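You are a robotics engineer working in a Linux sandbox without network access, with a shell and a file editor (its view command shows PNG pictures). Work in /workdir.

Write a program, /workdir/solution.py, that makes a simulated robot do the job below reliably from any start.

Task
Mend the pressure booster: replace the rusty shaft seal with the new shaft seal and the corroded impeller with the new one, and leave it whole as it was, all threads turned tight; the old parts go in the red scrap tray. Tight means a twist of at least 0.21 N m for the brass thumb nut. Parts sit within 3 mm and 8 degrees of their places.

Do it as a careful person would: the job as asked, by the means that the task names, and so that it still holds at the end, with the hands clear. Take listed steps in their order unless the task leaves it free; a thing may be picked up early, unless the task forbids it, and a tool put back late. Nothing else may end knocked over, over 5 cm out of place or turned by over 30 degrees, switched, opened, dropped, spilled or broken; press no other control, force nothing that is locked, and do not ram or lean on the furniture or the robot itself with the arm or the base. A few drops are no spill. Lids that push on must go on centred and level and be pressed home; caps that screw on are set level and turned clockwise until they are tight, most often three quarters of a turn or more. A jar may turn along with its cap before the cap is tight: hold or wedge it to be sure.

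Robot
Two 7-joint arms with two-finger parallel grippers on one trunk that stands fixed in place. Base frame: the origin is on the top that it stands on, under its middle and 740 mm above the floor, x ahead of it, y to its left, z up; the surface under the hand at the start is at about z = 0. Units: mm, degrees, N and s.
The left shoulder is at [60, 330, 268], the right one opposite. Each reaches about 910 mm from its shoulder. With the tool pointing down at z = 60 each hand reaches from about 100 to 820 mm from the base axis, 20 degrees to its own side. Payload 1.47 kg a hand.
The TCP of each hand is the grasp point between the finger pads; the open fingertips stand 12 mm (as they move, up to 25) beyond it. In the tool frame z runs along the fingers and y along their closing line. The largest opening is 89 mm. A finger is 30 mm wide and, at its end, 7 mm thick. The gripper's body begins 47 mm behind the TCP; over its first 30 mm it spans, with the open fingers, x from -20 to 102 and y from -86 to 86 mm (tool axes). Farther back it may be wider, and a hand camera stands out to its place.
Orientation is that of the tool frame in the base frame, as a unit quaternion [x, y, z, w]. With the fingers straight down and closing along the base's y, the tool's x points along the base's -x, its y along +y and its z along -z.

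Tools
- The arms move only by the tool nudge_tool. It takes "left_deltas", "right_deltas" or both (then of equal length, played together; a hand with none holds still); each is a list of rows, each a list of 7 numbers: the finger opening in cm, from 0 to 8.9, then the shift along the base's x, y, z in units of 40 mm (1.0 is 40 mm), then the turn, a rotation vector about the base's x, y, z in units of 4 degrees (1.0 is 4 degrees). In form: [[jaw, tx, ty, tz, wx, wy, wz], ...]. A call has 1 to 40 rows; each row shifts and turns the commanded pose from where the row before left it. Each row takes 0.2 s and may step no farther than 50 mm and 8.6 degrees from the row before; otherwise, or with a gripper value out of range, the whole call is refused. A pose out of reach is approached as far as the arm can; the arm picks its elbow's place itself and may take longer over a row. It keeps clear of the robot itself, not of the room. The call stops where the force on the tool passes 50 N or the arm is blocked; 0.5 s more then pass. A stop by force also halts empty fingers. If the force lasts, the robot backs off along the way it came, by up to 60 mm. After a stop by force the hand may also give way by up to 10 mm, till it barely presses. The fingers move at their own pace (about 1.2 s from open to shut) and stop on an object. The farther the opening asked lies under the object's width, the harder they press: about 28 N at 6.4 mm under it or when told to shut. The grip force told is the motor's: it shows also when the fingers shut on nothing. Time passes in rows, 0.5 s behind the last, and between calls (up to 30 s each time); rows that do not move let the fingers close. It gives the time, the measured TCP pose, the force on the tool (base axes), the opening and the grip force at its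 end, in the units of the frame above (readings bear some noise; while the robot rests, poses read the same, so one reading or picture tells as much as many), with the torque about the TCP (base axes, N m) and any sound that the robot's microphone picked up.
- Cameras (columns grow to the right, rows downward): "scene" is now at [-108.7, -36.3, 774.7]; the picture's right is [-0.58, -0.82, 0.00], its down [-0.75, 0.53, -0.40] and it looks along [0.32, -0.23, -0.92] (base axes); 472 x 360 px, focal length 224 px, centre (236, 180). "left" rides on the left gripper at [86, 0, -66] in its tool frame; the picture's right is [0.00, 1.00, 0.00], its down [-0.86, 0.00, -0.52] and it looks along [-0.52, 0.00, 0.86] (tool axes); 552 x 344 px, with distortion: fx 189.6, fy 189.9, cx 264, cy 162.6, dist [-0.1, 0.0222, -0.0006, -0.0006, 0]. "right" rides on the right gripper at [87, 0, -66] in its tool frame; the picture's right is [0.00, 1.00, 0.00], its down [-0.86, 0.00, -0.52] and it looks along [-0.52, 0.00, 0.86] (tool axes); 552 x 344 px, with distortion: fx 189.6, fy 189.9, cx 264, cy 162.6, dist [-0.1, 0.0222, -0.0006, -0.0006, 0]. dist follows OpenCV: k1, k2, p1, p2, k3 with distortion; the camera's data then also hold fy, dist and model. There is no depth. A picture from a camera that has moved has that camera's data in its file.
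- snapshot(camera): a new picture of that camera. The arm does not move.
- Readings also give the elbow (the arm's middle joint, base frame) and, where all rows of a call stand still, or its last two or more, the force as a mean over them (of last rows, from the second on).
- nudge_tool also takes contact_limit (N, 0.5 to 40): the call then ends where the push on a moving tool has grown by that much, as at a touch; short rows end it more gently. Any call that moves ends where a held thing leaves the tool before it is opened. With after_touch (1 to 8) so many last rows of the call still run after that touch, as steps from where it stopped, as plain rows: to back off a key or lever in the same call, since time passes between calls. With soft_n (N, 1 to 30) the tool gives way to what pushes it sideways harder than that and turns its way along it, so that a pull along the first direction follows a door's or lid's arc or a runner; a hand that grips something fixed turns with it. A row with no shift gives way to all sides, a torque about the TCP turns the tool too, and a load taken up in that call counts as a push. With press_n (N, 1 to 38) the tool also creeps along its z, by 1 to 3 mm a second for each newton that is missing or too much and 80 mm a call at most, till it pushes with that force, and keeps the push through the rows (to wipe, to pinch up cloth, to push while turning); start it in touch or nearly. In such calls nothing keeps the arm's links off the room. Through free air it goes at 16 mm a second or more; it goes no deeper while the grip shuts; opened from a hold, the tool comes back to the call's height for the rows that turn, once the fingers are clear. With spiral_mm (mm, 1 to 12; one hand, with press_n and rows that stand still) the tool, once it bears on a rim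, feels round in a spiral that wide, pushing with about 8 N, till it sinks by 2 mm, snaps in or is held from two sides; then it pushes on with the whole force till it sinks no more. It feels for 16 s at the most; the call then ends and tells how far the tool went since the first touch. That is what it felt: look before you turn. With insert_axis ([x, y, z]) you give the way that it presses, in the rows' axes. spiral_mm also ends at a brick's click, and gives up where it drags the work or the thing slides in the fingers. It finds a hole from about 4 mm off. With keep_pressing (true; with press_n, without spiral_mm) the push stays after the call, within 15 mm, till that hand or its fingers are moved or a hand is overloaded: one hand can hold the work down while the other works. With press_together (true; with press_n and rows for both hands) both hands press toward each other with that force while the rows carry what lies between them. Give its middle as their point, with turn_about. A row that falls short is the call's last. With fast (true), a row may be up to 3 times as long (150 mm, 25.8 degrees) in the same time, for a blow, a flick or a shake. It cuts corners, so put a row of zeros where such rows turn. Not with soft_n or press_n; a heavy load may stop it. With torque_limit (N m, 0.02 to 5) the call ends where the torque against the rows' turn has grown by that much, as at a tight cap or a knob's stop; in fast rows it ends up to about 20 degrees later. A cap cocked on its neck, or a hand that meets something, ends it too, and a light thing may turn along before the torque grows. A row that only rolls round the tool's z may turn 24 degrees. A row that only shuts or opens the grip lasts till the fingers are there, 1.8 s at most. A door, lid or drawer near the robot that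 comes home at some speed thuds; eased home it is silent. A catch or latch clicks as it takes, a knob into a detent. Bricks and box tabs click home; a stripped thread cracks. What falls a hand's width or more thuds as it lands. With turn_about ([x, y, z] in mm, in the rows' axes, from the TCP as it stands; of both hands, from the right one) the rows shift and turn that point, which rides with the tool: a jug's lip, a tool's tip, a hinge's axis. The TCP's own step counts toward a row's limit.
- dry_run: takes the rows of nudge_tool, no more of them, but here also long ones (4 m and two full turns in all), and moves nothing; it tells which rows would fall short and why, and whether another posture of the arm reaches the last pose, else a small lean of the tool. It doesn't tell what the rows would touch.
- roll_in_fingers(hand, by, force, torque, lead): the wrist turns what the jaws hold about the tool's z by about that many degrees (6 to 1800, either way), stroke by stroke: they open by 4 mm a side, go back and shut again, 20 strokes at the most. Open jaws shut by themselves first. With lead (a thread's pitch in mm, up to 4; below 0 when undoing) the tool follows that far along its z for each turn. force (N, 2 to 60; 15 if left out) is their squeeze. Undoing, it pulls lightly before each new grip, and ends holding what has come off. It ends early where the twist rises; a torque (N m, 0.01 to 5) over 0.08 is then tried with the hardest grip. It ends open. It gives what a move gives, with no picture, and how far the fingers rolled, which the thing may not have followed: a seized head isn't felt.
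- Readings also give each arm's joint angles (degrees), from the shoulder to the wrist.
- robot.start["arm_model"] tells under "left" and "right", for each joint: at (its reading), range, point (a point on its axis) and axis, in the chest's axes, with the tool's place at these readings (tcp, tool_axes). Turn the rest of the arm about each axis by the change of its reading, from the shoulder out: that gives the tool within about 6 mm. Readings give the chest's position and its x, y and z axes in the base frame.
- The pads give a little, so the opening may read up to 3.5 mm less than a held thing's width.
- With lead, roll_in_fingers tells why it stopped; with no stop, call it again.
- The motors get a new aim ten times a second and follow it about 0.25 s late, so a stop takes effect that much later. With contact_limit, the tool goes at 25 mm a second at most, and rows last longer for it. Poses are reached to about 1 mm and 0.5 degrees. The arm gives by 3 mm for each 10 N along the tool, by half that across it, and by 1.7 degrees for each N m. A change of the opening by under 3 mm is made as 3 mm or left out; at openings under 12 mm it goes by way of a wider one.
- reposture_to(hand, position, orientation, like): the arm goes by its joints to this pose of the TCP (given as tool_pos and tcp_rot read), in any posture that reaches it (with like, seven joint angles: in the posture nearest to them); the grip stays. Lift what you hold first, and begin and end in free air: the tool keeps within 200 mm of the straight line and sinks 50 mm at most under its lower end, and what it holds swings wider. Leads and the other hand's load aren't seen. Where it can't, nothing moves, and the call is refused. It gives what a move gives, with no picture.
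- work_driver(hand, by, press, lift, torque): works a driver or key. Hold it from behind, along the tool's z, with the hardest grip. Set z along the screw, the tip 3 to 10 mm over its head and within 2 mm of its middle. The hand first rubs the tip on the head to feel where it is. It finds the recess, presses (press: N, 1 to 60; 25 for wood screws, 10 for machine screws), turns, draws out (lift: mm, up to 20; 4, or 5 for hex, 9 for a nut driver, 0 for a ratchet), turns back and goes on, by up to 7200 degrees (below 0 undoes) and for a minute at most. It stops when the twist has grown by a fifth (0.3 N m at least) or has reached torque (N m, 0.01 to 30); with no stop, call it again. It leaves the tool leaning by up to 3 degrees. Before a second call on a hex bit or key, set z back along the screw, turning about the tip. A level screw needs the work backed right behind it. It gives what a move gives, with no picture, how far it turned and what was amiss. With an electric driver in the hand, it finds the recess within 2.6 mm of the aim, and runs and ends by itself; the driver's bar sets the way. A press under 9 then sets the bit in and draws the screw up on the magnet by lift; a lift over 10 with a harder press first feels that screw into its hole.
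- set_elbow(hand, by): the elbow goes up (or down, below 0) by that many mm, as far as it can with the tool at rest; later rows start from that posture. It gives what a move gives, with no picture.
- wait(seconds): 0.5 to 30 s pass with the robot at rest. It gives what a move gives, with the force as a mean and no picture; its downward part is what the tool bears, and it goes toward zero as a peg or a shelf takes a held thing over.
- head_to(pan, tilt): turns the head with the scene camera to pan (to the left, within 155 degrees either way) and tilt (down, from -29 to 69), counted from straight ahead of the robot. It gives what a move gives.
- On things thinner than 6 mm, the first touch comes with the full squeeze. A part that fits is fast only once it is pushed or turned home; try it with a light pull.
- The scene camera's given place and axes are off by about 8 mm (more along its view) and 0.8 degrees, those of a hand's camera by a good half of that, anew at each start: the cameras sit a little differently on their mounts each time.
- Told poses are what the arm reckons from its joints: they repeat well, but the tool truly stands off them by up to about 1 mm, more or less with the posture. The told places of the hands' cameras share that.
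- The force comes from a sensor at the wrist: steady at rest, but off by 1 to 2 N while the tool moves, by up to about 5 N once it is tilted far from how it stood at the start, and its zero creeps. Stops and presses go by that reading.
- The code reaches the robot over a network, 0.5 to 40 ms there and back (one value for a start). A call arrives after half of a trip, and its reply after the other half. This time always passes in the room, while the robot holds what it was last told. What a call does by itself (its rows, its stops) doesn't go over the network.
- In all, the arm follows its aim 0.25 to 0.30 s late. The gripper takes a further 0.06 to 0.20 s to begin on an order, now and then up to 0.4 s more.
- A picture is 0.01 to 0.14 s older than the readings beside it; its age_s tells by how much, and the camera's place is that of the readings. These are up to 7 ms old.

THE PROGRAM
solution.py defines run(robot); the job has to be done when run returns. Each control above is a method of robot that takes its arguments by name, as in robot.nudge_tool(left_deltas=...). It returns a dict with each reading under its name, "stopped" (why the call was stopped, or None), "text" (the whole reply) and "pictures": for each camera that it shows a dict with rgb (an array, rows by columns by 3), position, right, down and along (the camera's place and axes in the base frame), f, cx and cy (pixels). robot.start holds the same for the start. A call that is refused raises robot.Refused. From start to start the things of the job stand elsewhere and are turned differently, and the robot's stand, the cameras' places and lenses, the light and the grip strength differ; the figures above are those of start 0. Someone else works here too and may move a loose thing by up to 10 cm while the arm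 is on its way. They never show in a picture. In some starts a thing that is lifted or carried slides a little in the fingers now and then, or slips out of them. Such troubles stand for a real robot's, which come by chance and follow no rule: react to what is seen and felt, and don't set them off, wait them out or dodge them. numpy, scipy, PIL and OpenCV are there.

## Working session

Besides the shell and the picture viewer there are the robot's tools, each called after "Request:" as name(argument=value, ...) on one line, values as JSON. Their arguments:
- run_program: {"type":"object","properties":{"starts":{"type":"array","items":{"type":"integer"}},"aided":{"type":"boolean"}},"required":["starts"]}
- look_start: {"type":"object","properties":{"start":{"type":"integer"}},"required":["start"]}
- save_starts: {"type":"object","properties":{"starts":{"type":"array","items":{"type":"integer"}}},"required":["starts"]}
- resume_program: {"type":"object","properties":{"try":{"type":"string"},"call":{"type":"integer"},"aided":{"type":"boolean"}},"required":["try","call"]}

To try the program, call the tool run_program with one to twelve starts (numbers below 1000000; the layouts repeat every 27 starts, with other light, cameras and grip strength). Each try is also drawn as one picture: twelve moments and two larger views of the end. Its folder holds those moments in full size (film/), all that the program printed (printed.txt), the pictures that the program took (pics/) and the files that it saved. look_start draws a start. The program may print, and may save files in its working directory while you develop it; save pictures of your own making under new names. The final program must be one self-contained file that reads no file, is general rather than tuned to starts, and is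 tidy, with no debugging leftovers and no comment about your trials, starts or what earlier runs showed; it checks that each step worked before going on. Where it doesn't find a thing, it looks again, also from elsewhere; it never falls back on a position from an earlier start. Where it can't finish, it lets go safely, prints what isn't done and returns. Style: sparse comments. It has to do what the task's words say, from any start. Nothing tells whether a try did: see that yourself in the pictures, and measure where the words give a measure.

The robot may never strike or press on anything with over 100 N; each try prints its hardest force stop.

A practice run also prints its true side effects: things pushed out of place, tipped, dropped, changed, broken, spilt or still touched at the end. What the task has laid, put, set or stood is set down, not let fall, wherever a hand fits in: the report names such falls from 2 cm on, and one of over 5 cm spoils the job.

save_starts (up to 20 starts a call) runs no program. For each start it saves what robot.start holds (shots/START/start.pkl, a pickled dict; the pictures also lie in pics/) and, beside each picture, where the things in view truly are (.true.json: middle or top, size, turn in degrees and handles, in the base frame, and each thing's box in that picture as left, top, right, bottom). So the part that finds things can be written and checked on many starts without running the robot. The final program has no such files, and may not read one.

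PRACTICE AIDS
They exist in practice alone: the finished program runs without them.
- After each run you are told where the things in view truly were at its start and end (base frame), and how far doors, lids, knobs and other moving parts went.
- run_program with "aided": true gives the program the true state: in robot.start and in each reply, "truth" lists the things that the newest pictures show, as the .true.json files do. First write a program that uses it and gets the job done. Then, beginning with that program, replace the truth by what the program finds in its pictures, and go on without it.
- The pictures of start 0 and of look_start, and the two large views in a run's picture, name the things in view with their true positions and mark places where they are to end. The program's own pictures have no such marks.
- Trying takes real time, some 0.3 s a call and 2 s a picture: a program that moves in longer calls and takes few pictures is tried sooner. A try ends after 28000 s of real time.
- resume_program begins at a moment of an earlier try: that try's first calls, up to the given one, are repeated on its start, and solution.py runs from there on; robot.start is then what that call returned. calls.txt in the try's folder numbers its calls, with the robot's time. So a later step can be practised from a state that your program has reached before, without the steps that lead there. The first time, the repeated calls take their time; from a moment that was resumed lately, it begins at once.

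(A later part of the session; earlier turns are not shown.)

```bash
cd /workdir && cat src/d_view.py src/e_shapes.py; cat dev/debug.py; cat lg at; ls
```

```text
# ---- Seeing ----

COLOURS = {  # ranges of log(R/G) and log(G/B), the picture's colour cast taken out
    'brass': (-0.12, 0.55, 0.3, 9), 'blue': (-9, -0.2, -0.6, -0.08), 'red': (0.6, 9, -0.3, 0.25),
    'green': (-9, -0.15, 0.0, 0.5), 'rust': (0.2, 0.9, 0.05, 0.7), 'steel': (-0.12, 0.12, -0.2, 0.12)}


class View:
    """A picture and its camera. `mount` corrects the camera's told place (mm) and axes (degrees)."""

    def __init__(self, picture, mount=np.zeros(6)):
        self.picture, self.masks = picture, {}
        self.remount(mount)
        self.rgb = cv2.GaussianBlur(np.float32(picture['rgb']), (0, 0), 0.7)
        self.level = np.log(self.rgb + 12)
        tint = -np.diff(self.level, axis=2)
        self.tint = tint - np.median(tint[length(tint) < 0.3], axis=0)
        gx, gy = (cv2.Scharr(self.level, -1, *order, scale=1 / 32) for order in ((1, 0), (0, 1)))
        self.slope = np.sqrt((gx * gx + gy * gy).mean(2))
        doubled = np.dstack([(gx * gx - gy * gy).mean(2), (2 * gx * gy).mean(2)])
        self.grain = doubled / (self.slope ** 2 + 0.025 ** 2)[..., None]

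    def remount(self, mount):
        told = np.array([self.picture[key] for key in ('right', 'down', 'along')]).T
        self.eye = self.picture['position'] + told @ mount[:3]
        self.axes = told @ Rotation.from_rotvec(mount[3:], degrees=True).as_matrix()

    def project(self, points):
        p = self.picture
        local = np.float32((points - self.eye) @ self.axes)
        x, y = np.moveaxis((local[..., :2] / np.maximum(local[..., 2:], 1)).clip(-3, 3), -1, 0)
        k1, k2, p1, p2, k3 = np.float32(p.get('dist', np.zeros(5)))
        rr = x * x + y * y
        gain = 1 + rr * (k1 + rr * (k2 + rr * k3)) + 2 * (p1 * y + p2 * x)
        return np.stack([(x * gain + p2 * rr) * p['f'] + p['cx'], (y * gain + p1 * rr) * p.get('fy', p['f']) + p['cy']], -1)

    def colour(self, name):
        if name not in self.masks:
            if name.startswith('not '):
                mask = 1 - self.colour(name[4:])
            elif name == 'bluish':
                mask = ((-self.tint.sum(2) - 0.1) / 0.12).clip(0, 1)
            elif name == 'dark':
                grey = self.level.mean(2)
                mask = ((cv2.GaussianBlur(grey, (0, 0), 9) - grey) / 0.4).clip(0, 1)
            else:
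                mask = ((self.tint > COLOURS[name][::2]) & (self.tint < COLOURS[name][1::2])).all(2)
            self.masks[name] = np.float32(mask)
        return self.masks[name]

    def read(self, image, points, outside=0):
        return sample(image, self.project(points), outside)


def sample(image, pixels, outside=0):
    flat = np.float32(pixels).reshape(-1, 2)
    packed = np.resize(flat, (len(flat) // 4096 + 1, 4096, 2))
    values = cv2.remap(np.float32(image), packed, None, cv2.INTER_LINEAR, borderValue=(outside,) * 4)
    return values.reshape(-1, *image.shape[2:])[:len(flat)].reshape(pixels.shape[:-1] + image.shape[2:])


def ring(radius, z, centre=(0, 0), n=20):
    """Edge pieces, as pairs of close points, round a level circle."""
    return at_height(centre + radius * direction(np.arange(n)[:, None] * 360 / n + [-2, 2]), z)


def outline(corners, n=5):
    corners = np.array(corners, float)
    share = ((np.arange(n)[:, None] + [0.95, 1.05]) / (n + 1))[..., None]
    return np.concatenate([a + share * (b - a) for a, b in zip(corners, np.roll(corners, -1, 0))])


def oblong(x, y, z, n=5):
    return outline([[x, y, z], [-x, y, z], [-x, -y, z], [x, -y, z]], n)


def pieces(view, edges):
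    ends = view.project(edges)
    run = ends[..., 1, :] - ends[..., 0, :]
    return ends.mean(-2), run[..., ::-1] * np.float32([1, -1]) / (length(run)[..., None] + 1e-9)


def agreement(view, edges):
    """How well the picture's edges run along these edge pieces, from -1 to 1."""
    middle, normal = pieces(view, edges)
    grain, nx, ny = sample(view.grain, middle), normal[..., 0], normal[..., 1]
    return (grain[..., 0] * (nx * nx - ny * ny) + grain[..., 1] * 2 * nx * ny).mean(-1)


def snap_to_edges(view, edges_for, spread, reach=2.5):
    """The small change of some parameters that lays `edges_for(change)` on the picture's nearest edges."""
    change, offsets = np.zeros(len(spread)), np.linspace(-reach, reach, 21)
    for _ in range(3):
        middle, normal = pieces(view, edges_for(change))
        across = middle[:, None] + offsets[:, None] * normal[:, None]
        step = length(sample(view.rgb, across + 0.7 * normal[:, None]) - sample(view.rgb, across - 0.7 * normal[:, None]))
        peak = step.max(1) + 1e-6
        share = (step / peak[:, None]) ** 12 + 1e-9
        found = middle + normal * (share @ offsets / share.sum(1))[:, None]
        weight = np.minimum(1, peak / 20) * (np.maximum(step[:, 0], step[:, -1]) < 0.97 * peak)

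        def misfit(c):
            return np.r_[weight * ((pieces(view, edges_for(c))[0] - found) * normal).sum(1), 0.5 * c / spread]
        change = solve(misfit, change)
    return change


def solve(misfit, start):
    def slopes(x):
        return np.stack([(misfit(x + d) - misfit(x - d)) / 0.1 for d in 0.05 * np.eye(len(x))], 1)
    return least_squares(misfit, start, slopes, loss='soft_l1', f_scale=0.4, xtol=1e-4, ftol=1e-4).x


def around(pose, reach, step, turns=(0,)):
    span = np.arange(-reach, reach + step / 2, step)
    return pose + grid(span, span, [0], turns).reshape(-1, 4)


# A shape has coloured spots and edges; it looks the same again after `period` degrees, or at any turn with 0.
Shape = namedtuple('Shape', 'spots edges period')


def spots(radius, z, centre=(0, 0), n=8):
    return ring(radius, z, centre, n)[:, 0]


def arch(radius, x):
    """Edge pieces along the upper half of a rim of a nut or seal that lies on its side, its top toward x."""
    return np.roll(ring(radius, x)[:11], 1, -1) + 13.5 * UP


def lying_shape(colour, rims):
    inner = np.vstack([arch(radius - 3, 0.8 * x)[::2, 0] for radius, x in rims])
    return Shape([(colour, inner)], np.vstack([arch(*rim) for rim in rims]), 360)


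def impeller_shapes(colour):
    disc = [(colour, np.vstack([spots(30, 8, n=12), spots(18, 8)])), ('not ' + colour, spots(44, 4, n=12))]
    return Shape(disc, ring(35.5, 3), 0), Shape(disc, np.vstack([oblong(10, 10, 20), oblong(4.9, 3.6, 20)]), 180)


def on_leaflet(points):
    """From places on the sheet, counted from the middle of its big top view, to the leaflet's frame."""
    return points[..., :1] * LEAFLET_SLOPE + points[..., 1:2] * [0, 1, 0] + 56 * UP


SEAL_SEAT, IMPELLER_SEAT, CASING_SEAT, NUT_SEAT = 117, 139, 112, 164  # heights of the parts' undersides
SHAFT_TOP, STUD_TOP, PITCH, THREAD = 157, 180, 1.25, 7.5
TRAY_SIZE, TRAY_FLOOR = (85, 60), 4
IMPELLER, CORRODED_IMPELLER = impeller_shapes('brass'), impeller_shapes('green')
NUT = [Shape([('brass', spots(9, 15))], np.vstack([ring(13.3, 15), ring(3.7, 15, n=12)]), 0)]
SEAL = [Shape([('dark', spots(2, 22, n=4)), ('steel', spots(10, 22))], np.vstack([ring(13.7, 22), ring(5.1, 22)]), 0)]
RUSTY_SEAL = [Shape([('rust', spots(10, 22))], SEAL[0].edges, 0)]
SEAL_RIMS = (13.7, -11), (13.7, -6), (12.5, 0), (13.7, 5), (13.7, 11)
LYING_SEAL, LYING_RUSTY_SEAL = lying_shape('steel', SEAL_RIMS), lying_shape('rust', SEAL_RIMS)
LYING_NUT = lying_shape('brass', [(13.3, 5), (13.3, -5), (7.3, -10)])
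PIPE = np.vstack([ring(12.5, 80), ring(19.5, 80)])
DOME = [('bluish', np.vstack([spots(16, 80), spots(42, 52, n=12)]))]
BOSSES = np.vstack([ring(r, 52, stud, 10) for stud in STUDS for r in (4.2, 10.5)])
OUTLET = [('bluish', grid([-60, -70], [-6, 6], [36]).reshape(-1, 3))]
CASING = Shape(DOME, PIPE, 0), Shape(DOME + OUTLET, np.vstack([PIPE, BOSSES]), 360)
TRAY = (Shape([('red', np.vstack([spots(45, 6), spots(70, 16, n=24), spots(90, 16, n=24)]))], ring(0, 0, n=1), 0),
        Shape([('red', oblong(76, 51, 16)[:, 0]), ('not red', oblong(99, 74, 16)[:, 0])], oblong(*TRAY_SIZE, 28), 180))
SHEET = oblong(150, 210, 0, 8) + [86, 126, 0]
LEAFLET = (Shape([('blue', on_leaflet(spots(26, 0))), ('not blue', on_leaflet(spots(62, 0)))], ring(0, 0, n=1), 0),
           Shape([('blue', on_leaflet(np.vstack([spots(26, 0)] + [spots(12, 0, c, 4) for c in ((32, 150), (158, 274), (156, -24))]))),
                  ('not blue', on_leaflet(spots(62, 0)))],
                 on_leaflet(np.vstack([SHEET, oblong(52, 52, 0)])), 360))


def likeness(views, shape, poses, votes=1):
    """Colour and edge match, up to 2, of the shape at each pose: the mean of its `votes` best views."""
    if len(poses) > 2000:
        return np.concatenate([likeness(views, shape, half, votes) for half in np.array_split(poses, 2)])
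    edges, scores = placed(shape.edges, poses), []
    patches = [(colour, placed(points, poses)) for colour, points in shape.spots]
    for view in views:
        tint = np.prod([view.read(view.colour(colour), points).mean(-1) for colour, points in patches], 0)
        scores.append(tint + np.minimum(1, 2 * tint) * agreement(view, edges))
    return np.sort(scores, 0)[-votes:].mean(0)


def search(views, shapes, centre, reach, step, votes=1, tries=4):
    """The best few (score, pose) of a thing within reach of a pose."""
    rough, fine = shapes[0], shapes[-1]
    poses = around(centre * [1, 1, 1, 0], reach, step)
    colour, points = rough.spots[0]
    probes = placed(points[::len(points) // 2], poses)
    poses = poses[sum(view.read(view.colour(colour), probes).max(1) > 0.25 for view in views) >= votes]
    scores, found = likeness(views, rough, poses, votes), []
    while len(poses) and len(found) < tries:
        peak = poses[scores.argmax()]
        near = around(peak, 1.5 * step, step / 2, np.arange(0, fine.period or 1, 3))
        near = around(near[likeness(views, fine, near, votes).argmax()], step / 2, step / 4, (-1, 0, 1))
        fit = likeness(views, fine, near, votes)
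        found.append((fit.max(), near[fit.argmax()]))
        far = length(poses - peak) > 25
        poses, scores = poses[far], scores[far]
    return found


def match(views, shape, places):
    """The best (score, pose) of a shape, turned any way, at about one of these places."""
    votes = min(len(views), 3)
    poses = (places[:, None] + around(0, 0, 1, np.arange(0, shape.period or 1, 10))).reshape(-1, 4)
    poses = around(poses[likeness(views, shape, poses, votes).argmax()], 1.5, 0.5, np.arange(-6, 7, 2))
    fit = likeness(views, shape, poses, 2)
    return fit.max(), poses[fit.argmax()]


def nut_is_inverted(view, pose):
    """Its top is plain; its underside has a collar."""
    return np.median(view.read(view.slope, placed(spots(8, 15, n=24), pose))) > 0.085


def seal_is_inverted(view, pose):
    """Its lower rim is evenly light; its upper one is of steel and mirrors the dark fingers."""
    facing = 13.5 * direction(bearing(view.eye - pose[:3]) + np.arange(-55, 56, 5)) + pose[:2]
    lower, upper = (view.read(view.level.mean(2), at_height(facing, pose[2] + z)) for z in (2, 19))
    return lower.mean() - 2 * lower.std() < upper.mean() - 2 * upper.std()


def sight_pump(view):
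    """Roughly where the pump stands in a head picture: a blue dome with brass round it."""
    poses = grid(np.arange(-200, 600, 6), np.arange(-600, 600, 6), [0], [0]).reshape(-1, 4)
    blue = view.read(view.colour('blue'), placed(np.vstack([spots(25, 165), spots(42, 165, n=12)]), poses))
    brass = view.read(view.colour('brass'), placed(spots(62, 177, n=40), poses))
    scores = blue.mean(1) + 2 * np.minimum(brass.mean(1), 0.2)
    return poses[scores.argmax()] if scores.max() > 0.9 else None


def sight_nuts(view, pump):
    tops = np.vstack([spots(9, NUT_SEAT + 15, stud) for stud in STUDS])
    poses = around(pump, 40, 4, np.arange(0, 120, 4))
    pump = poses[view.read(view.colour('brass'), placed(tops, poses)).mean(1).argmax()]
    for stud in placed(at_height(STUDS, NUT_SEAT), pump):
        for score, pose in search([view], NUT, np.r_[stud, 0], 12, 2, tries=1):
            if score > 1.55:
                yield refined(view, NUT[0], pose)[:3] + 15 * UP


def refined(view, shape, pose):
    dx, dy, turn = snap_to_edges(view, lambda c: placed(shape.edges, pose + [c[0], c[1], 0, c[2]]), [5, 5, 5])
    return pose + [dx, dy, 0, turn]


def calibrate(views, pump):
    """The camera's mount error and the pump's pose, from the three nuts seen from several sides."""
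    seen = [(view, top, view.project(top)) for view in views for top in sight_nuts(view, pump)]
    if len(seen) < 8:
        return None
    fits = []
    for turn in bearing(seen[0][1] - pump[:3]) + np.array([0, 120, 240]):
        guess = np.r_[pump[:3], turn]
        studs = [length(placed(at_height(STUDS, top[2]), guess) - top).argmin() for _, top, _ in seen]

        def misfit(x):
            for view in views:
                view.remount(x[:6])
            tops = placed(at_height(STUDS, NUT_SEAT + 15), guess + [x[6], x[7], 0, x[8]])
            off = [view.project(tops[stud]) - pixel for (view, _, pixel), stud in zip(seen, studs)]
            return np.r_[np.ravel(off), 0.3 * x[:6] / [4, 4, 6, 0.5, 0.5, 0.5]]
        x = solve(misfit, np.zeros(9))
        fits.append((np.abs(misfit(x)).mean(), x[:6], guess + [x[6], x[7], 0, x[8]]))
    error, mount, pump = min(fits, key=lambda fit: fit[0])
    for view in views:
        view.remount(mount)
    return (mount, pump) if error < 0.6 else None


def bareness(views, cells):
    """For each cell of the bench, the share of views that show it plain and grey."""
    plain = seen = 0
    for view in views:
        open_sight = np.ones(view.slope.shape)
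        open_sight[185:, 150:380] = open_sight[260:] = 0  # the hand itself
        counts = (view.read(open_sight, cells) > 0.9) & (length(cells - view.eye) < 1.6 * view.eye[2])
        smooth = (cv2.GaussianBlur(view.slope, (0, 0), 1.5) < 0.024) & (length(view.tint) < 0.16)
        plain, seen = plain + counts * view.read(smooth & (view.rgb.mean(2) > 40), cells), seen + counts
    return ndimage.median_filter(plain / np.maximum(seen, 1), 5), seen




# ======== dev only ========
import json as _json, sys as _sys, time as _time, traceback as _tb
def _log(*a):
    with open('log.txt','a') as f: f.write(' '.join(str(np.round(x,1).tolist()) if isinstance(x,(np.ndarray,np.floating,float)) else str(x) for x in a)+'\n')
_print=print
def print(*a): _print(*a); _log('PRINT',*a)
class _Spy:
    def __init__(s,r): s._r=r; s.start=r.start; s.Refused=r.Refused; s.n=0; s.T=set(); s.job=None
    def __getattr__(s,name):
        f=getattr(s._r,name)
        def call(**kw):
            fr=_sys._getframe(1); st=[]; part=None
            while fr and fr.f_code.co_name!='run':
                if not fr.f_code.co_name.startswith(('<','_')): st.append(fr.f_code.co_name)
                for k in ('part','nut'):
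                    if isinstance(fr.f_locals.get(k),Part) and part is None: part=fr.f_locals[k]
                fr=fr.f_back
            where='.'.join(st[::-1]); s.n+=1
            try: r=f(**kw)
            except s.Refused as e: _log(s.n,where,name,'REFUSED',e); raise
            h=kw.get('hand') or ('left' if 'left_deltas' in kw else 'right' if 'right_deltas' in kw else None)
            extra=[l[:230] for l in r['text'].split('\n') if not l.startswith(('t:','left_','right_','chest','head','left joints allow','right joints allow','stops so'))]
            if name=='dry_run':
                if 'would fall short' in r['text']: _log(s.n,where,'DRY',extra)
            elif h: _log(s.n,where,r['t'],r[h+'_tool_pos'],'F',r[h+'_force'],'Tz',r[h+'_torque'][2].__format__('.2f'),'gap',r[h+'_finger_gap'],'q7',round(r[h+'_joint angles'][6]),*extra,*([r[h+'_joint angles']] if 'leant' in r['text'] or 'blocked' in r['text'] else []))
            if name=='snapshot':
                arm=s.job.arm if s.job else None
                _log(s.n,where,'SNAP')
                with open('snaps.jsonl','a') as fo: fo.write(_json.dumps(dict(n=s.n,where=where,cam=kw['camera'],part=part and part.name,pose=part and part.pose,hold=part and part.hold,hand=arm and list(arm.pose),mount=arm and arm.mount,truth=[{k:v for k,v in t.items() if k!='box'} for t in r.get('truth',[])]),default=lambda x:np.asarray(x).tolist())+'\n')
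            if name!='dry_run':
                now={' '.join(str(t.get(k)) for k in ('name','centre','yaw','tilt')).replace('.0','') for t in r.get('truth',[]) if 'centre' in t}
                for l in sorted(now-s.T): _log('        #',l)
                s.T|=now
            return r
        return call
def _trace(obj,name,show):
    f=getattr(obj,name) if obj else globals()[name]
    def _g(*a,**k):
        r=f(*a,**k); _log('    >',name,*show(r,*a)); return r
    setattr(obj,name,_g) if obj else globals().__setitem__(name,_g)
_trace(None,'search',lambda r,v,sh,c,reach,*a:[len(v),reach]+[x for s,p in sorted(r,key=lambda f:-f[0])[:2] for x in ('%.2f'%s,p)])
_trace(None,'calibrate',lambda r,*a:list(r) if r else [None])
_trace(Bench,'seek',lambda r,j,p,*a:[p.name,p.pose,p.lying])
_trace(Bench,'see',lambda r,j,p,*a:[p.name,r,p.pose])
_trace(Job,'slide',lambda r,j,p,*a:[p.name,*r])
_trace(Job,'approach',lambda r,j,p,*a:[p.name,r,p.hold and (int(p.hold[0]),p.hold[1])])
_trace(Bench,'free_spots',lambda r,j,p,*a:[p.name,*[x[:2] for x in r]])
_trace(Job,'reach_stud',lambda r,*a:[*r[0],r[1]])
_trace(Job,'feel_nut',lambda r,*a:[r])
_trace(Job,'tipping_place',lambda r,*a:[r])
_trace(Job,'holds_inverted',lambda r,*a:[r])
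_trace(None,'match',lambda r,v,sh,*a:[len(v),sh.period,'%.2f'%r[0],r[1]])
_run=run
def run(robot):
    spy=_Spy(robot); init=Job.__init__
    def _i(j,r): init(j,r); spy.job=j
    Job.__init__=_i; t=_time.time()
    try: _run(spy)
    except Exception: _log(_tb.format_exc()); raise
    _log('real',_time.time()-t,'cpu',_time.process_time())
#!/bin/sh
# lg run from to  : condensed log between call numbers
awk -v a=$2 -v b=$3 '/^[0-9]+ /{n=$1} n>=a&&n<=b' /workdir/runs/$1/log.txt | sed -E 's/; the commanded pose is now the measured one//; s/, / /g; s/stopped in row ([0-9]+) \((left|right) hand\):/STOP\1/; s/the force on the tool changed by as much as was asked/touch/; s/np.int64//g; s/ q7 -?[0-9]+//; s/brass thumb //; s/^([0-9]+) [a-z_.]*\.([a-z_]+\.[a-z_]+)\.move/\1 \2/; s/\.move//; s/^ +/ /' | cut -c1-${4:-200}
#!/bin/sh
# at run k before after [width]: log round the k-th PRINT
n=$(awk -v k=$2 '/^[0-9]+ /{n=$1} /^PRINT/{if(++c==k){print n; exit}}' /workdir/runs/$1/log.txt)
/workdir/lg $1 $((n-$3)) $((n+$4)) ${5:-170}
at
build.sh
dev
exp
lg
log.txt
mont.py
pics
runs
shots
solution.py
src
start0
summ.py
v
```

Request:
run_program(starts=[58,73,78,88,116,83,54,69,57,70,71,81], aided=true)

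```text
start 58: the program ran to its end; ended at 874 s after 381 calls; force stops 0; side effects: none; picture: runs/028_start58/film.png
truly, at the start (base frame, mm): new shaft seal middle [126.0, -145.0, 11.0], turned 91.0 degrees; new impeller middle [136.0, -61.0, 10.0], turned 30.0 degrees; booster casing middle [153.0, 120.0, 152.0], turned 90.0 degrees; brass thumb nut middle [90.0, 120.0, 172.0], turned 90.0 degrees; brass thumb nut middle [180.0, 65.0, 172.0], turned 90.0 degrees; brass thumb nut middle [180.0, 175.0, 172.0], turned 90.0 degrees; pump scrap top [241.0, 492.0, 4.0], turned 121.0 degrees
truly, at the end (base frame, mm): booster casing middle [153.0, 120.0, 152.0], turned 90.0 degrees; brass thumb nut middle [90.0, 120.0, 172.0], turned -22.0 degrees; brass thumb nut middle [180.0, 65.0, 172.0], turned -3.0 degrees; brass thumb nut middle [180.0, 175.0, 172.0], turned -127.0 degrees; rusty shaft seal middle [200.0, 468.0, 15.0], turned -176.0 degrees; corroded impeller middle [264.0, 506.0, 14.0], turned -140.0 degrees; pump scrap top [241.0, 492.0, 4.0], turned 121.0 degrees
The pressure booster is mended.

start 73: the program crashed; ended at 2657 s after 1318 calls; force stops 5, the hardest at 83 N; side effects: none; picture: runs/028_start73/film.png
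truly, at the start (base frame, mm): new shaft seal middle [302.0, 122.0, 11.0], turned 171.0 degrees; new impeller middle [172.0, 384.0, 10.0], turned 177.0 degrees; booster casing middle [147.0, 180.0, 152.0], turned -90.0 degrees; brass thumb nut middle [210.0, 180.0, 172.0], turned -90.0 degrees; brass thumb nut middle [120.0, 235.0, 172.0], turned -90.0 degrees; brass thumb nut middle [120.0, 125.0, 172.0], turned -90.0 degrees; pump scrap top [101.0, -183.0, 4.0], turned -96.0 degrees; blue float middle [378.0, -40.0, 21.0], turned -79.0 degrees; booster leaflet middle [354.0, 494.0, 133.0], turned -83.0 degrees; blue nozzle strip middle [478.0, 100.0, 8.0], turned -92.0 degrees
truly, at the end (base frame, mm): new impeller middle [148.0, 180.0, 149.0], turned 90.0 degrees; brass thumb nut middle [219.0, 20.0, 8.0], turned 137.0 degrees; brass thumb nut middle [150.0, -16.0, 8.0], turned -156.0 degrees; rusty shaft seal middle [58.0, -173.0, 15.0], turned 51.0 degrees; corroded impeller middle [136.0, -178.0, 14.0], turned 0.0 degrees; pump scrap top [101.0, -183.0, 4.0], turned -96.0 degrees; blue float middle [378.0, -40.0, 21.0], turned -79.0 degrees; blue nozzle strip middle [478.0, 100.0, 8.0], turned -92.0 degrees; red scrap tray middle [101.0, -183.0, 14.0], turned -96.0 degrees; booster leaflet middle [378.0, 492.0, 133.0], turned -88.0 degrees
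t at 50 N (the readings are from after the stop); the commanded pose is now the measured one.
While putting the casing back: the arm stopped in row 10 (left hand): the force on the tool passed its limit at 83 N (the readings are from after the stop); the commanded pose is now the measured one.
While putting the casing back: the arm stopped in row 10 (left hand): the force on the tool passed its limit at 50 N (the readings are from after the stop); the commanded pose is now the measured one.
While putting the casing back: the arm stopped in row 10 (left hand): the force on the tool passed its limit at 67 N (the readings are from after the stop); the commanded pose is now the measured one.
While putting the casing back: the casing is not where it was.
While putting the casing back: the casing is not where it was.
While putting the casing back: the arm stopped in row 10 (left hand): the force on the tool passed its limit at 72 N (the readings are from after the stop); the commanded pose is now the measured one.
While putting the casing back: the casing was not found.
While putting the casing back: the casing was not found.
While putting the casing back: the casing was not found.
Traceback (most recent call last):
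  File "solution.py", line 1375, in run
    try: _run(spy)
         ~~~~^^^^^
  File "solution.py", line 1310, in run
    if not job.attempt(name, *step):
           ~~~~~~~~~~~^^^^^^^^^^^^^
  File "solution.py", line 1272, in attempt
    self.recover()
    ~~~~~~~~~~~~^^
  File "solution.py", line 1262, in recover
    self.let_go()
    ~~~~~~~~~~~^^
  File "solution.py", line 1258, in let_go
    arm.move(max(arm.opening, arm['finger_gap'] + 8, 36))
    ~~~~~~~~^^^^^^^^^^^^^^^^^^^^^^^^^^^^^^^^^^^^^^^^^^^^^
  File "solution.py", line 569, in move
    self.reply = self.robot.nudge_tool(**{self.hand + '_deltas': list(rows[:40])}, **limits)
                 ~~~~~~~~~~~~~~~~~~~~~^^^^^^^^^^^^^^^^^^^^^^^^^^^^^^^^^^^^^^^^^^^^^^^^^^^^^^
  File "solution.py", line 1336, in call
    try: r=f(**kw)
           ~^^^^^^
Refused: 9.2 is not a number from 0 to 8.9

start 78: the program ran to its end; ended at 994 s after 450 calls; force stops 0; side effects: none; picture: runs/028_start78/film.png
truly, at the start (base frame, mm): new shaft seal middle [113.0, -44.0, 11.0], turned 129.0 degrees; new impeller middle [271.0, -312.0, 10.0], turned -12.0 degrees; booster casing middle [153.0, -180.0, 152.0], turned 90.0 degrees; brass thumb nut middle [90.0, -180.0, 172.0], turned 90.0 degrees; brass thumb nut middle [180.0, -235.0, 172.0], turned 90.0 degrees; brass thumb nut middle [180.0, -125.0, 172.0], turned 90.0 degrees; pump scrap top [226.0, 178.0, 4.0], turned 74.0 degrees; red scrap tray middle [226.0, 178.0, 14.0], turned 74.0 degrees
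truly, at the end (base frame, mm): new shaft seal middle [152.0, -180.0, 128.0], turned 169.0 degrees; new impeller middle [152.0, -180.0, 149.0], turned 89.0 degrees; booster casing middle [153.0, -181.0, 152.0], turned 90.0 degrees; brass thumb nut middle [90.0, -180.0, 172.0], turned 149.0 degrees; brass thumb nut middle [180.0, -235.0, 172.0], turned -84.0 degrees; brass thumb nut middle [180.0, -125.0, 172.0], turned -18.0 degrees; rusty shaft seal middle [177.0, 190.0, 17.0], turned 170.0 degrees; corroded impeller middle [255.0, 168.0, 14.0], turned 70.0 degrees; pump scrap top [226.0, 178.0, 4.0], turned 74.0 degrees
While scrapping the rusty seal: the rusty seal slipped out of the fingers.
The pressure booster is mended.

start 88: the program ran to its end; ended at 979 s after 414 calls; force stops 0; side effects: none; picture: runs/028_start88/film.png
truly, at the start (base frame, mm): new shaft seal middle [219.0, -92.0, 11.0], turned -173.0 degrees; new impeller middle [108.0, 12.0, 10.0], turned -1.0 degrees; booster casing middle [97.0, -170.0, 152.0], turned -90.0 degrees; brass thumb nut middle [160.0, -170.0, 172.0], turned -90.0 degrees; brass thumb nut middle [70.0, -115.0, 172.0], turned -90.0 degrees; brass thumb nut middle [70.0, -225.0, 172.0], turned -90.0 degrees; pump scrap top [50.0, -569.0, 4.0], turned -104.0 degrees; booster leaflet middle [377.0, 84.0, 133.0], turned -92.0 degrees; blue float middle [328.0, -390.0, 21.0], turned -79.0 degrees; grey nozzle strip middle [328.0, -670.0, 8.0], turned -76.0 degrees; blue nozzle strip middle [428.0, -250.0, 8.0], turned -92.0 degrees
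truly, at the end (base frame, mm): booster casing middle [97.0, -169.0, 152.0], turned -90.0 degrees; brass thumb nut middle [160.0, -170.0, 172.0], turned 166.0 degrees; brass thumb nut middle [70.0, -115.0, 172.0], turned 145.0 degrees; brass thumb nut middle [70.0, -225.0, 172.0], turned 111.0 degrees; rusty shaft seal middle [2.0, -559.0, 15.0], turned 124.0 degrees; corroded impeller middle [81.0, -578.0, 14.0], turned 90.0 degrees; pump scrap top [50.0, -569.0, 4.0], turned -104.0 degrees
The pressure booster is mended.

start 116: the program ran to its end; ended at 889 s after 495 calls; force stops 0; side effects: none; picture: runs/028_start116/film.png
truly, at the start (base frame, mm): new shaft seal middle [275.0, 150.0, 11.0], turned -173.0 degrees; new impeller middle [240.0, 325.0, 10.0], turned -26.0 degrees; booster casing middle [147.0, 80.0, 152.0], turned -90.0 degrees; brass thumb nut middle [210.0, 80.0, 172.0], turned -90.0 degrees; brass thumb nut middle [120.0, 135.0, 172.0], turned -90.0 degrees; brass thumb nut middle [120.0, 25.0, 172.0], turned -90.0 degrees; pump scrap top [178.0, -149.0, 4.0], turned -78.0 degrees; booster leaflet middle [443.0, 337.0, 133.0], turned -95.0 degrees; blue float middle [378.0, -140.0, 21.0], turned -79.0 degrees; blue nozzle strip middle [478.0, 0.0, 8.0], turned -92.0 degrees; red scrap tray middle [178.0, -149.0, 14.0], turned -78.0 degrees
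truly, at the end (base frame, mm): new shaft seal middle [275.0, 150.0, 11.0], turned -173.0 degrees; new impeller middle [240.0, 325.0, 10.0], turned -26.0 degrees; booster casing middle [147.0, 80.0, 152.0], turned -90.0 degrees; brass thumb nut middle [516.0, -152.0, 8.0], turned 5.0 degrees; brass thumb nut middle [273.0, 230.0, 8.0], turned -146.0 degrees; brass thumb nut middle [120.0, 25.0, 179.0], turned 168.0 degrees; pump scrap top [178.0, -149.0, 4.0], turned -78.0 degrees; booster leaflet middle [443.0, 337.0, 133.0], turned -95.0 degrees
While taking the nuts off: the nut slipped out of the fingers.
While taking the nuts off: the nut was not found.
While taking the nuts off: the nut was not found.
While taking the nuts off: there is no room to put the nut.
While taking the nuts off: there is no room to put the nut.
While taking the nuts off: there is no room to put the nut.
While taking the nuts off: there is no room to put the nut.
Not done: taking the nuts off and all that follows it.

start 83: the program ran to its end; ended at 989 s after 436 calls; force stops 0; side effects: none; picture: runs/028_start83/film.png
truly, at the start (base frame, mm): new shaft seal middle [271.0, 332.0, 11.0], turned -15.0 degrees; new impeller middle [152.0, 24.0, 10.0], turned 147.0 degrees; booster casing middle [147.0, 180.0, 152.0], turned -90.0 degrees; brass thumb nut middle [210.0, 180.0, 172.0], turned -90.0 degrees; brass thumb nut middle [120.0, 235.0, 172.0], turned -90.0 degrees; brass thumb nut middle [120.0, 125.0, 172.0], turned -90.0 degrees; pump scrap top [200.0, -203.0, 4.0], turned -101.0 degrees; blue float middle [378.0, -40.0, 21.0], turned -79.0 degrees; blue nozzle strip middle [478.0, 100.0, 8.0], turned -92.0 degrees; booster leaflet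 middle [455.0, 421.0, 133.0], turned -91.0 degrees
truly, at the end (base frame, mm): booster casing middle [146.0, 181.0, 152.0], turned -90.0 degrees; brass thumb nut middle [210.0, 180.0, 172.0], turned 160.0 degrees; brass thumb nut middle [120.0, 235.0, 172.0], turned 91.0 degrees; brass thumb nut middle [120.0, 125.0, 172.0], turned 160.0 degrees; rusty shaft seal middle [153.0, -192.0, 15.0], turned -100.0 degrees; corroded impeller middle [231.0, -209.0, 14.0], turned -70.0 degrees; pump scrap top [200.0, -203.0, 4.0], turned -101.0 degrees; booster leaflet middle [455.0, 421.0, 133.0], turned -91.0 degrees
While screwing the nuts on: the fingers did not get the nut.
The pressure booster is mended.

start 54: the program ran to its end; ended at 898 s after 391 calls; force stops 0; side effects: none; picture: runs/028_start54/film.png
truly, at the start (base frame, mm): new shaft seal middle [71.0, 56.0, 11.0], turned 44.0 degrees; new impeller middle [201.0, 73.0, 10.0], turned 143.0 degrees; booster casing middle [147.0, -120.0, 152.0], turned -90.0 degrees; brass thumb nut middle [210.0, -120.0, 172.0], turned -90.0 degrees; brass thumb nut middle [120.0, -65.0, 172.0], turned -90.0 degrees; brass thumb nut middle [120.0, -175.0, 172.0], turned -90.0 degrees; pump scrap top [160.0, -513.0, 4.0], turned -91.0 degrees; booster leaflet middle [438.0, 147.0, 133.0], turned -81.0 degrees; blue nozzle strip middle [478.0, -200.0, 8.0], turned -92.0 degrees
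truly, at the end (base frame, mm): new impeller middle [148.0, -120.0, 149.0], turned 90.0 degrees; booster casing middle [147.0, -120.0, 152.0], turned -90.0 degrees; brass thumb nut middle [210.0, -120.0, 172.0], turned 164.0 degrees; brass thumb nut middle [120.0, -65.0, 172.0], turned -177.0 degrees; brass thumb nut middle [120.0, -175.0, 172.0], turned 156.0 degrees; rusty shaft seal middle [118.0, -512.0, 15.0], turned 136.0 degrees; corroded impeller middle [195.0, -521.0, 14.0], turned 130.0 degrees; pump scrap top [160.0, -513.0, 4.0], turned -91.0 degrees
The pressure booster is mended.

start 69: the program ran to its end; ended at 336 s after 121 calls; force stops 0; side effects: none; picture: runs/028_start69/film.png
truly, at the start (base frame, mm): new shaft seal middle [270.0, -75.0, 11.0], turned 172.0 degrees; new impeller middle [184.0, -273.0, 10.0], turned 67.0 degrees; booster casing middle [153.0, -80.0, 152.0], turned 90.0 degrees; brass thumb nut middle [90.0, -80.0, 172.0], turned 90.0 degrees; brass thumb nut middle [180.0, -135.0, 172.0], turned 90.0 degrees; brass thumb nut middle [180.0, -25.0, 172.0], turned 90.0 degrees; pump scrap top [144.0, 152.0, 4.0], turned 99.0 degrees
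truly, at the end (base frame, mm): new shaft seal middle [270.0, -75.0, 11.0], turned 172.0 degrees; new impeller middle [184.0, -273.0, 10.0], turned 67.0 degrees; booster casing middle [153.0, -80.0, 152.0], turned 90.0 degrees; brass thumb nut middle [237.0, 45.0, 8.0], turned 5.0 degrees; brass thumb nut middle [173.0, 40.0, 8.0], turned -30.0 degrees; brass thumb nut middle [180.0, -25.0, 179.0], turned 1.0 degrees; pump scrap top [144.0, 152.0, 4.0], turned 99.0 degrees
While taking the nuts off: there is no room to put the nut.
While taking the nuts off: there is no room to put the nut.
While taking the nuts off: there is no room to put the nut.
While taking the nuts off: there is no room to put the nut.
Not done: taking the nuts off and all that follows it.

start 57: the program ran to its end; ended at 954 s after 399 calls; force stops 0; side effects: none; picture: runs/028_start57/film.png
truly, at the start (base frame, mm): new shaft seal middle [259.0, -124.0, 11.0], turned -175.0 degrees; new impeller middle [103.0, -147.0, 10.0], turned 134.0 degrees; booster casing middle [103.0, 170.0, 152.0], turned 90.0 degrees; brass thumb nut middle [40.0, 170.0, 172.0], turned 90.0 degrees; brass thumb nut middle [130.0, 115.0, 172.0], turned 90.0 degrees; brass thumb nut middle [130.0, 225.0, 172.0], turned 90.0 degrees; pump scrap top [11.0, 494.0, 4.0], turned 88.0 degrees
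truly, at the end (base frame, mm): booster casing middle [103.0, 170.0, 152.0], turned 89.0 degrees; brass thumb nut middle [40.0, 170.0, 172.0], turned 8.0 degrees; brass thumb nut middle [130.0, 115.0, 172.0], turned -15.0 degrees; brass thumb nut middle [130.0, 225.0, 172.0], turned 160.0 degrees; rusty shaft seal middle [57.0, 495.0, 15.0], turned -70.0 degrees
The pressure booster is mended.

start 70: the program ran to its end; ended at 988 s after 416 calls; force stops 0; side effects: none; picture: runs/028_start70/film.png
truly, at the start (base frame, mm): new shaft seal middle [73.0, -57.0, 11.0], turned -86.0 degrees; new impeller middle [179.0, 31.0, 10.0], turned -69.0 degrees; booster casing middle [97.0, -170.0, 152.0], turned -90.0 degrees; brass thumb nut middle [160.0, -170.0, 172.0], turned -90.0 degrees; brass thumb nut middle [70.0, -115.0, 172.0], turned -90.0 degrees; brass thumb nut middle [70.0, -225.0, 172.0], turned -90.0 degrees; pump scrap top [-8.0, -553.0, 4.0], turned -82.0 degrees; booster leaflet middle [386.0, 64.0, 133.0], turned -93.0 degrees; blue float middle [328.0, -390.0, 21.0], turned -79.0 degrees; blue nozzle strip middle [428.0, -250.0, 8.0], turned -92.0 degrees; grey nozzle strip middle [328.0, -670.0, 8.0], turned -76.0 degrees
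truly, at the end (base frame, mm): new impeller middle [98.0, -170.0, 149.0], turned -91.0 degrees; booster casing middle [96.0, -170.0, 152.0], turned -90.0 degrees; brass thumb nut middle [160.0, -170.0, 172.0], turned 165.0 degrees; brass thumb nut middle [70.0, -115.0, 172.0], turned 147.0 degrees; brass thumb nut middle [70.0, -225.0, 172.0], turned 101.0 degrees; rusty shaft seal middle [38.0, -546.0, 15.0], turned -15.0 degrees; corroded impeller middle [-42.0, -558.0, 14.0], turned 60.0 degrees; pump scrap top [-8.0, -553.0, 4.0], turned -82.0 degrees
The pressure booster is mended.

start 71: the program ran to its end; ended at 1323 s after 621 calls; force stops 0; side effects: none; picture: runs/028_start71/film.png
truly, at the start (base frame, mm): new shaft seal middle [30.0, 189.0, 11.0], turned 41.0 degrees; new impeller middle [254.0, 325.0, 10.0], turned -59.0 degrees; booster casing middle [147.0, 180.0, 152.0], turned -90.0 degrees; brass thumb nut middle [210.0, 180.0, 172.0], turned -90.0 degrees; brass thumb nut middle [120.0, 235.0, 172.0], turned -90.0 degrees; brass thumb nut middle [120.0, 125.0, 172.0], turned -90.0 degrees; pump scrap top [218.0, -162.0, 4.0], turned -118.0 degrees; booster leaflet middle [451.0, 416.0, 133.0], turned -84.0 degrees; blue float middle [378.0, -40.0, 21.0], turned -79.0 degrees
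truly, at the end (base frame, mm): booster casing middle [147.0, 180.0, 152.0], turned -90.0 degrees; brass thumb nut middle [210.0, 180.0, 172.0], turned 149.0 degrees; brass thumb nut middle [120.0, 235.0, 172.0], turned 101.0 degrees; brass thumb nut middle [120.0, 125.0, 172.0], turned 160.0 degrees; rusty shaft seal middle [179.0, -137.0, 15.0], turned 5.0 degrees; corroded impeller middle [245.0, -178.0, 14.0], turned -70.0 degrees; pump scrap top [218.0, -162.0, 4.0], turned -118.0 degrees; booster leaflet middle [451.0, 416.0, 133.0], turned -84.0 degrees
While fitting the new impeller: the new impeller slipped out of the fingers.
While screwing the nuts on: the nut slipped out of the fingers.
While screwing the nuts on: the nut slipped out of the fingers.
The pressure booster is mended.

start 81: the program ran to its end; ended at 913 s after 428 calls; force stops 0; side effects: none; picture: runs/028_start81/film.png
truly, at the start (base frame, mm): new shaft seal middle [71.0, 56.0, 11.0], turned 44.0 degrees; new impeller middle [201.0, 73.0, 10.0], turned 143.0 degrees; booster casing middle [147.0, -120.0, 152.0], turned -90.0 degrees; brass thumb nut middle [210.0, -120.0, 172.0], turned -90.0 degrees; brass thumb nut middle [120.0, -65.0, 172.0], turned -90.0 degrees; brass thumb nut middle [120.0, -175.0, 172.0], turned -90.0 degrees; pump scrap top [160.0, -513.0, 4.0], turned -91.0 degrees; booster leaflet middle [438.0, 147.0, 133.0], turned -81.0 degrees; blue nozzle strip middle [478.0, -200.0, 8.0], turned -92.0 degrees; blue float middle [378.0, -340.0, 21.0], turned -79.0 degrees
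truly, at the end (base frame, mm): new impeller middle [148.0, -120.0, 149.0], turned 90.0 degrees; booster casing middle [146.0, -121.0, 152.0], turned -90.0 degrees; brass thumb nut middle [210.0, -120.0, 172.0], turned 159.0 degrees; brass thumb nut middle [120.0, -65.0, 172.0], turned -179.0 degrees; brass thumb nut middle [120.0, -175.0, 172.0], turned 173.0 degrees; rusty shaft seal middle [112.0, -514.0, 15.0], turned 148.0 degrees; corroded impeller middle [192.0, -524.0, 14.0], turned 120.0 degrees; pump scrap top [160.0, -513.0, 4.0], turned -91.0 degrees
While fitting the new impeller: the fingers did not get the new impeller.
The pressure booster is mended.
```

```bash
cd /workdir && grep PRINT runs/028_start73/log.txt | cut -c1-170; ./at 028_start69 1 14 8
```

```text
PRINT While taking the casing off: the casing slipped out of the fingers.
PRINT While fitting the new seal: the fingers did not get the new seal.
PRINT While putting the casing back: the casing slipped out of the fingers.
PRINT While putting the casing back: the arm stopped in row 10 (left hand): the force on the tool passed its limit at 50 N (the readings are from after the stop); the com
PRINT While putting the casing back: the arm stopped in row 10 (left hand): the force on the tool passed its limit at 83 N (the readings are from after the stop); the com
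PRINT While putting the casing back: the arm stopped in row 10 (left hand): the force on the tool passed its limit at 50 N (the readings are from after the stop); the com
PRINT While putting the casing back: the arm stopped in row 10 (left hand): the force on the tool passed its limit at 67 N (the readings are from after the stop); the com
PRINT While putting the casing back: the casing is not where it was.
PRINT While putting the casing back: the casing is not where it was.
PRINT While putting the casing back: the arm stopped in row 10 (left hand): the force on the tool passed its limit at 72 N (the readings are from after the stop); the com
PRINT While putting the casing back: the casing was not found.
PRINT While putting the casing back: the casing was not found.
PRINT While putting the casing back: the casing was not found.
103 feel_nut.swivel 256.7 [180.5 -24.9 190.4] F [-0.5 0.4 0.1] Tz -0.21 gap 25.9
104 unscrew.feel_nut 257.6 [180.5 -24.9 190.3] F [-0.4 0.3 -0.2] Tz 0.01 gap 36.0
 > feel_nut [0.1 0.2]
105 stroke.swivel 262.6 [181.3 -24.8 192.0] F [-0.3 0.3 -0.1] Tz 0.01 gap 36.0
 # nut [180 -25 172] 0 0
106 stroke.swivel 269.1 [180.2 -24.5 192.4] F [-0.2 0.3 0.0] Tz 0.00 gap 36.0
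 # nut [180 -25 173] -90 0
107 stroke.swivel 276.2 [181.2 -25.2 192.7] F [-0.3 0.3 0.2] Tz 0.00 gap 36.0
 # nut [180 -25 174] -179 0
108 stroke.swivel 283.2 [180.3 -24.9 194.9] F [-0.2 0.4 0.2] Tz 0.00 gap 36.4
 # nut [180 -25 175] 91 0
109 stroke.swivel 289.7 [180.1 -24.9 195.4] F [-0.1 0.5 0.0] Tz 0.01 gap 36.0
 # nut [180 -25 176] 1 0
110 stroke.swivel 296.7 [181.2 -24.7 195.2] F [0.0 0.6 0.0] Tz 0.00 gap 36.0
 # nut [180 -25 177] -89 0
111 stroke.swivel 303.4 [180.1 -25.0 198.0] F [0.1 0.5 -0.1] Tz 0.00 gap 36.0
 # nut [180 -25 178] -178 0
112 stroke.swivel 310.4 [180.3 -24.9 197.8] F [0.0 0.4 0.0] Tz 0.00 gap 36.0
 # nut [180 -25 179] 92 0
113 stroke.swivel 317.1 [180.9 -24.9 198.4] F [0.0 0.5 0.0] Tz 0.01 gap 36.0
 # nut [180 -25 179] 0 0
114 unscrew.swivel 318.8 [180.2 -25.3 198.0] F [-0.1 0.6 0.0] Tz 0.00 gap 36.0
115 unscrew.grip 320.4 [180.3 -25.3 198.0] F [-0.3 0.7 0.2] Tz 0.00 gap 25.6
 # nut [180 -25 179] 1 0
116 unscrew.touch 322.9 [180.2 -25.2 211.4] F [-0.1 0.4 -0.4] Tz 0.00 gap 25.6
 # nut [180 -25 192] 1 0
117 unscrew.rise 324.1 [180.6 -25.2 284.7] F [-0.1 0.7 -0.4] Tz 0.01 gap 25.6
 # nut [180 -25 266] 1 0
 > free_spots casing [242.4 -445.4] [192.4 -500.4] [132.4 -540.4] [242.4 -550.4] [67.4 -570.4] [182.4 -590.4]
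 > free_spots nut [7.4 -115.4] [242.4 -215.4] [-107.6 244.6] [192.4 294.6] [2.4 109.6] [132.4 -535.4]
PRINT While taking the nuts off: there is no room to put the nut.
 > free_spots casing [242.4 -445.4] [192.4 -500.4] [132.4 -540.4] [242.4 -550.4] [67.4 -570.4] [182.4 -590.4]
 > free_spots nut [7.4 -115.4] [242.4 -215.4] [-107.6 244.6] [192.4 294.6] [2.4 109.6] [132.4 -535.4]
PRINT While taking the nuts off: there is no room to put the nut.
 > free_spots casing [242.4 -445.4] [192.4 -500.4] [132.4 -540.4] [242.4 -550.4] [67.4 -570.4] [182.4 -590.4]
 > free_spots nut [7.4 -115.4] [242.4 -215.4] [-107.6 244.6] [192.4 294.6] [2.4 109.6] [132.4 -535.4]
PRINT While taking the nuts off: there is no room to put the nut.
 > free_spots casing [242.4 -445.4] [192.4 -500.4] [132.4 -540.4] [242.4 -550.4] [67.4 -570.4] [182.4 -590.4]
 > free_spots nut [7.4 -115.4] [242.4 -215.4] [-107.6 244.6] [192.4 294.6] [2.4 109.6] [132.4 -535.4]
PRINT While taking the nuts off: there is no room to put the nut.
 > free_spots casing [242.4 -445.4] [192.4 -500.4] [132.4 -540.4] [242.4 -550.4] [67.4 -570.4] [182.4 -590.4]
 > free_spots nut [7.4 -115.4] [242.4 -215.4] [-107.6 244.6] [192.4 294.6] [2.4 109.6] [132.4 -535.4]
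118 give_up.lower_here 329.9 [180.3 -25.2 197.9] F [-0.1 0.2 1.0] Tz 0.00 gap 25.6 STOP19 touch; the commanded pose now lies on the row's line as far along as the tool go
119 lower_here.release 331.1 [180.3 -25.2 197.9] F [0.0 0.1 0.3] Tz 0.01 gap 38.9
120 park.rise 333.0 [180.3 -25.3 369.1] F [0.3 0.4 -0.1] Tz 0.00 gap 38.9
121 give_up.park.travel.swing_to 335.7 [389.7 -330.7 499.1] F [0.0 0.3 -0.1] Tz 0.00 gap 38.9
PRINT Not done: taking the nuts off and all that follows it.
real 343.4 cpu 18.7
```

```bash
cd /workdir && ./at 028_start116 1 6 40 | cut -c1-150
```

```text
40 stroke.swivel 103.2 [209.9 79.4 197.1] F [0.0 0.6 0.2] Tz 0.00 gap 35.9
 # nut [210 80 178] 9 0
41 stroke.swivel 110.2 [209.0 80.6 197.5] F [0.2 0.2 0.3] Tz 0.00 gap 35.9
 # nut [210 80 179] -81 0
42 stroke.swivel 116.7 [210.1 80.0 198.7] F [0.1 -0.1 0.3] Tz 0.00 gap 35.9
 # nut [210 80 179] -172 0
43 unscrew.swivel 118.5 [209.9 80.2 198.2] F [-0.1 0.4 0.3] Tz 0.00 gap 35.9
44 unscrew.grip 119.8 [209.9 80.2 198.1] F [-0.2 0.2 0.2] Tz 0.00 gap 25.6
45 unscrew.touch 122.4 [210.0 79.8 212.7] F [0.5 0.3 -0.5] Tz -0.01 gap 25.6
 # nut [210 80 193] -172 0
46 unscrew.rise 123.8 [209.8 80.3 283.7] F [0.4 0.2 0.2] Tz 0.00 gap 0.0 heard: thud STOP3 the held thing left the tool
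 # nut [358 -22 33] 160 45
PRINT While taking the nuts off: the nut slipped out of the fingers.
47 recover.let_go 125.1 [209.8 80.3 283.6] F [0.3 0.3 0.2] Tz 0.00 gap 35.9
 # blue nozzle strip [481 1 8] -90 0
 # nut [516 -152 8] 5 0
48 let_go.rise 126.5 [209.8 80.3 369.5] F [0.2 0.1 0.1] Tz 0.00 gap 35.9
49 attempt.recover.seek.look_from.travel.swing_to 129.7 [229.1 80.7 369.1] F [0.1 -0.1 0.4] Tz 0.00 gap 35.9
50 attempt.recover.seek.look_from.look SNAP
51 attempt.recover.seek.look_from.travel.swing_to 132.0 [212.9 100.4 369.2] F [0.0 0.0 0.2] Tz 0.00 gap 35.9
52 attempt.recover.seek.look_from.look SNAP
53 attempt.recover.seek.look_from.travel.swing_to 134.5 [190.7 86.7 368.9] F [0.1 0.1 0.4] Tz 0.00 gap 35.9
54 attempt.recover.seek.look_from.look SNAP
55 attempt.recover.seek.look_from.travel.swing_to 136.9 [199.5 62.7 368.9] F [0.4 0.3 0.1] Tz 0.00 gap 35.9
56 attempt.recover.seek.look_from.look SNAP
 > search 4 600 1.55 [513.1 -150.1 0.0 1.0] 1.42 [238.1 328.0 0.0 1.0]
 > search 4 72 1.22 [114.2 146.0 115.0 0.0] 1.09 [93.6 11.7 115.0 -1.0]
 > search 4 52 1.90 [117.9 24.2 164.0 -1.0] 1.90 [118.6 134.8 164.0 1.0]
 > search 4 3
 > search 4 3 1.82 [119.7 132.8 171.5 -1.0]
 > search 4 3 1.88 [121.9 24.8 171.5 1.0]
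57 attempt.recover.seek.examine.look_closely.hover.travel.swing_to 141.0 [113.7 145.6 369.5] F [0.4 0.3 -0.1] Tz 0.00 gap 35.9
59 examine.look_closely 142.8 [114.7 146.5 193.4] F [0.4 0.3 -0.2] Tz 0.00 gap 35.9
60 attempt.recover.seek.examine.look_closely.look SNAP
61 hover.rise 144.8 [114.4 146.9 369.8] F [0.4 0.2 0.2] Tz 0.00 gap 35.9
62 attempt.recover.seek.examine.look_closely.hover.travel.swing_to 147.9 [114.4 146.1 369.5] F [0.2 0.5 0.1] Tz 0.00 gap 35.9
64 examine.look_closely 149.4 [114.4 146.0 243.6] F [0.5 0.3 0.3] Tz 0.00 gap 35.9
65 attempt.recover.seek.examine.look_closely.look SNAP
66 hover.rise 151.2 [113.4 146.6 368.7] F [0.3 0.0 0.0] Tz 0.00 gap 35.9
67 attempt.recover.seek.examine.look_closely.hover.travel.swing_to 153.9 [113.9 145.9 369.3] F [0.3 0.3 0.0] Tz 0.00 gap 35.9
69 examine.look_closely 155.5 [114.9 146.3 243.4] F [0.3 0.3 -0.3] Tz 0.01 gap 35.9
70 attempt.recover.seek.examine.look_closely.look SNAP
71 hover.rise 157.3 [114.2 145.8 369.3] F [0.3 0.0 0.3] Tz 0.00 gap 35.9
72 attempt.recover.seek.examine.look_closely.hover.travel.swing_to 160.0 [114.7 145.8 368.7] F [0.4 -0.2 -0.2] Tz 0.00 gap 35.9
74 examine.look_closely 161.5 [113.4 146.1 244.6] F [0.2 0.0 0.3] Tz 0.00 gap 35.9
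75 attempt.recover.seek.examine.look_closely.look SNAP
 > match 3 0 0.60 [98.2 140.0 115.0 2.0]
 > match 3 360 0.66 [121.7 163.5 115.0 344.0]
76 hover.rise 163.5 [113.5 146.8 368.9] F [0.2 0.1 -0.6] Tz 0.00 gap 35.9
77 attempt.recover.seek.examine.look_closely.hover.travel.swing_to 167.4 [94.0 11.7 369.3] F [0.0 -0.1 0.0] Tz 0.00 gap 35.9
79 examine.look_closely 169.1 [93.2 11.8 194.0] F [0.4 -0.1 -0.1] Tz 0.00 gap 35.9
80 attempt.recover.seek.examine.look_closely.look SNAP
81 hover.rise 171.2 [93.8 11.6 369.3] F [0.4 0.2 -0.3] Tz 0.00 gap 35.9
82 attempt.recover.seek.examine.look_closely.hover.travel.swing_to 175.4 [93.6 11.5 369.1] F [0.4 0.5 0.0] Tz 0.00 gap 35.9
84 examine.look_closely 177.2 [93.5 11.8 193.6] F [0.2 0.0 0.1] Tz 0.00 gap 35.9
85 attempt.recover.seek.examine.look_closely.look SNAP
 > match 2 0 0.70 [91.6 20.7 115.0 2.0]
 > match 2 360 0.98 [86.6 17.7 115.0 94.0]
86 look_from.rise 179.3 [94.4 12.0 368.9] F [0.4 0.3 -0.4] Tz 0.00 gap 35.9
```

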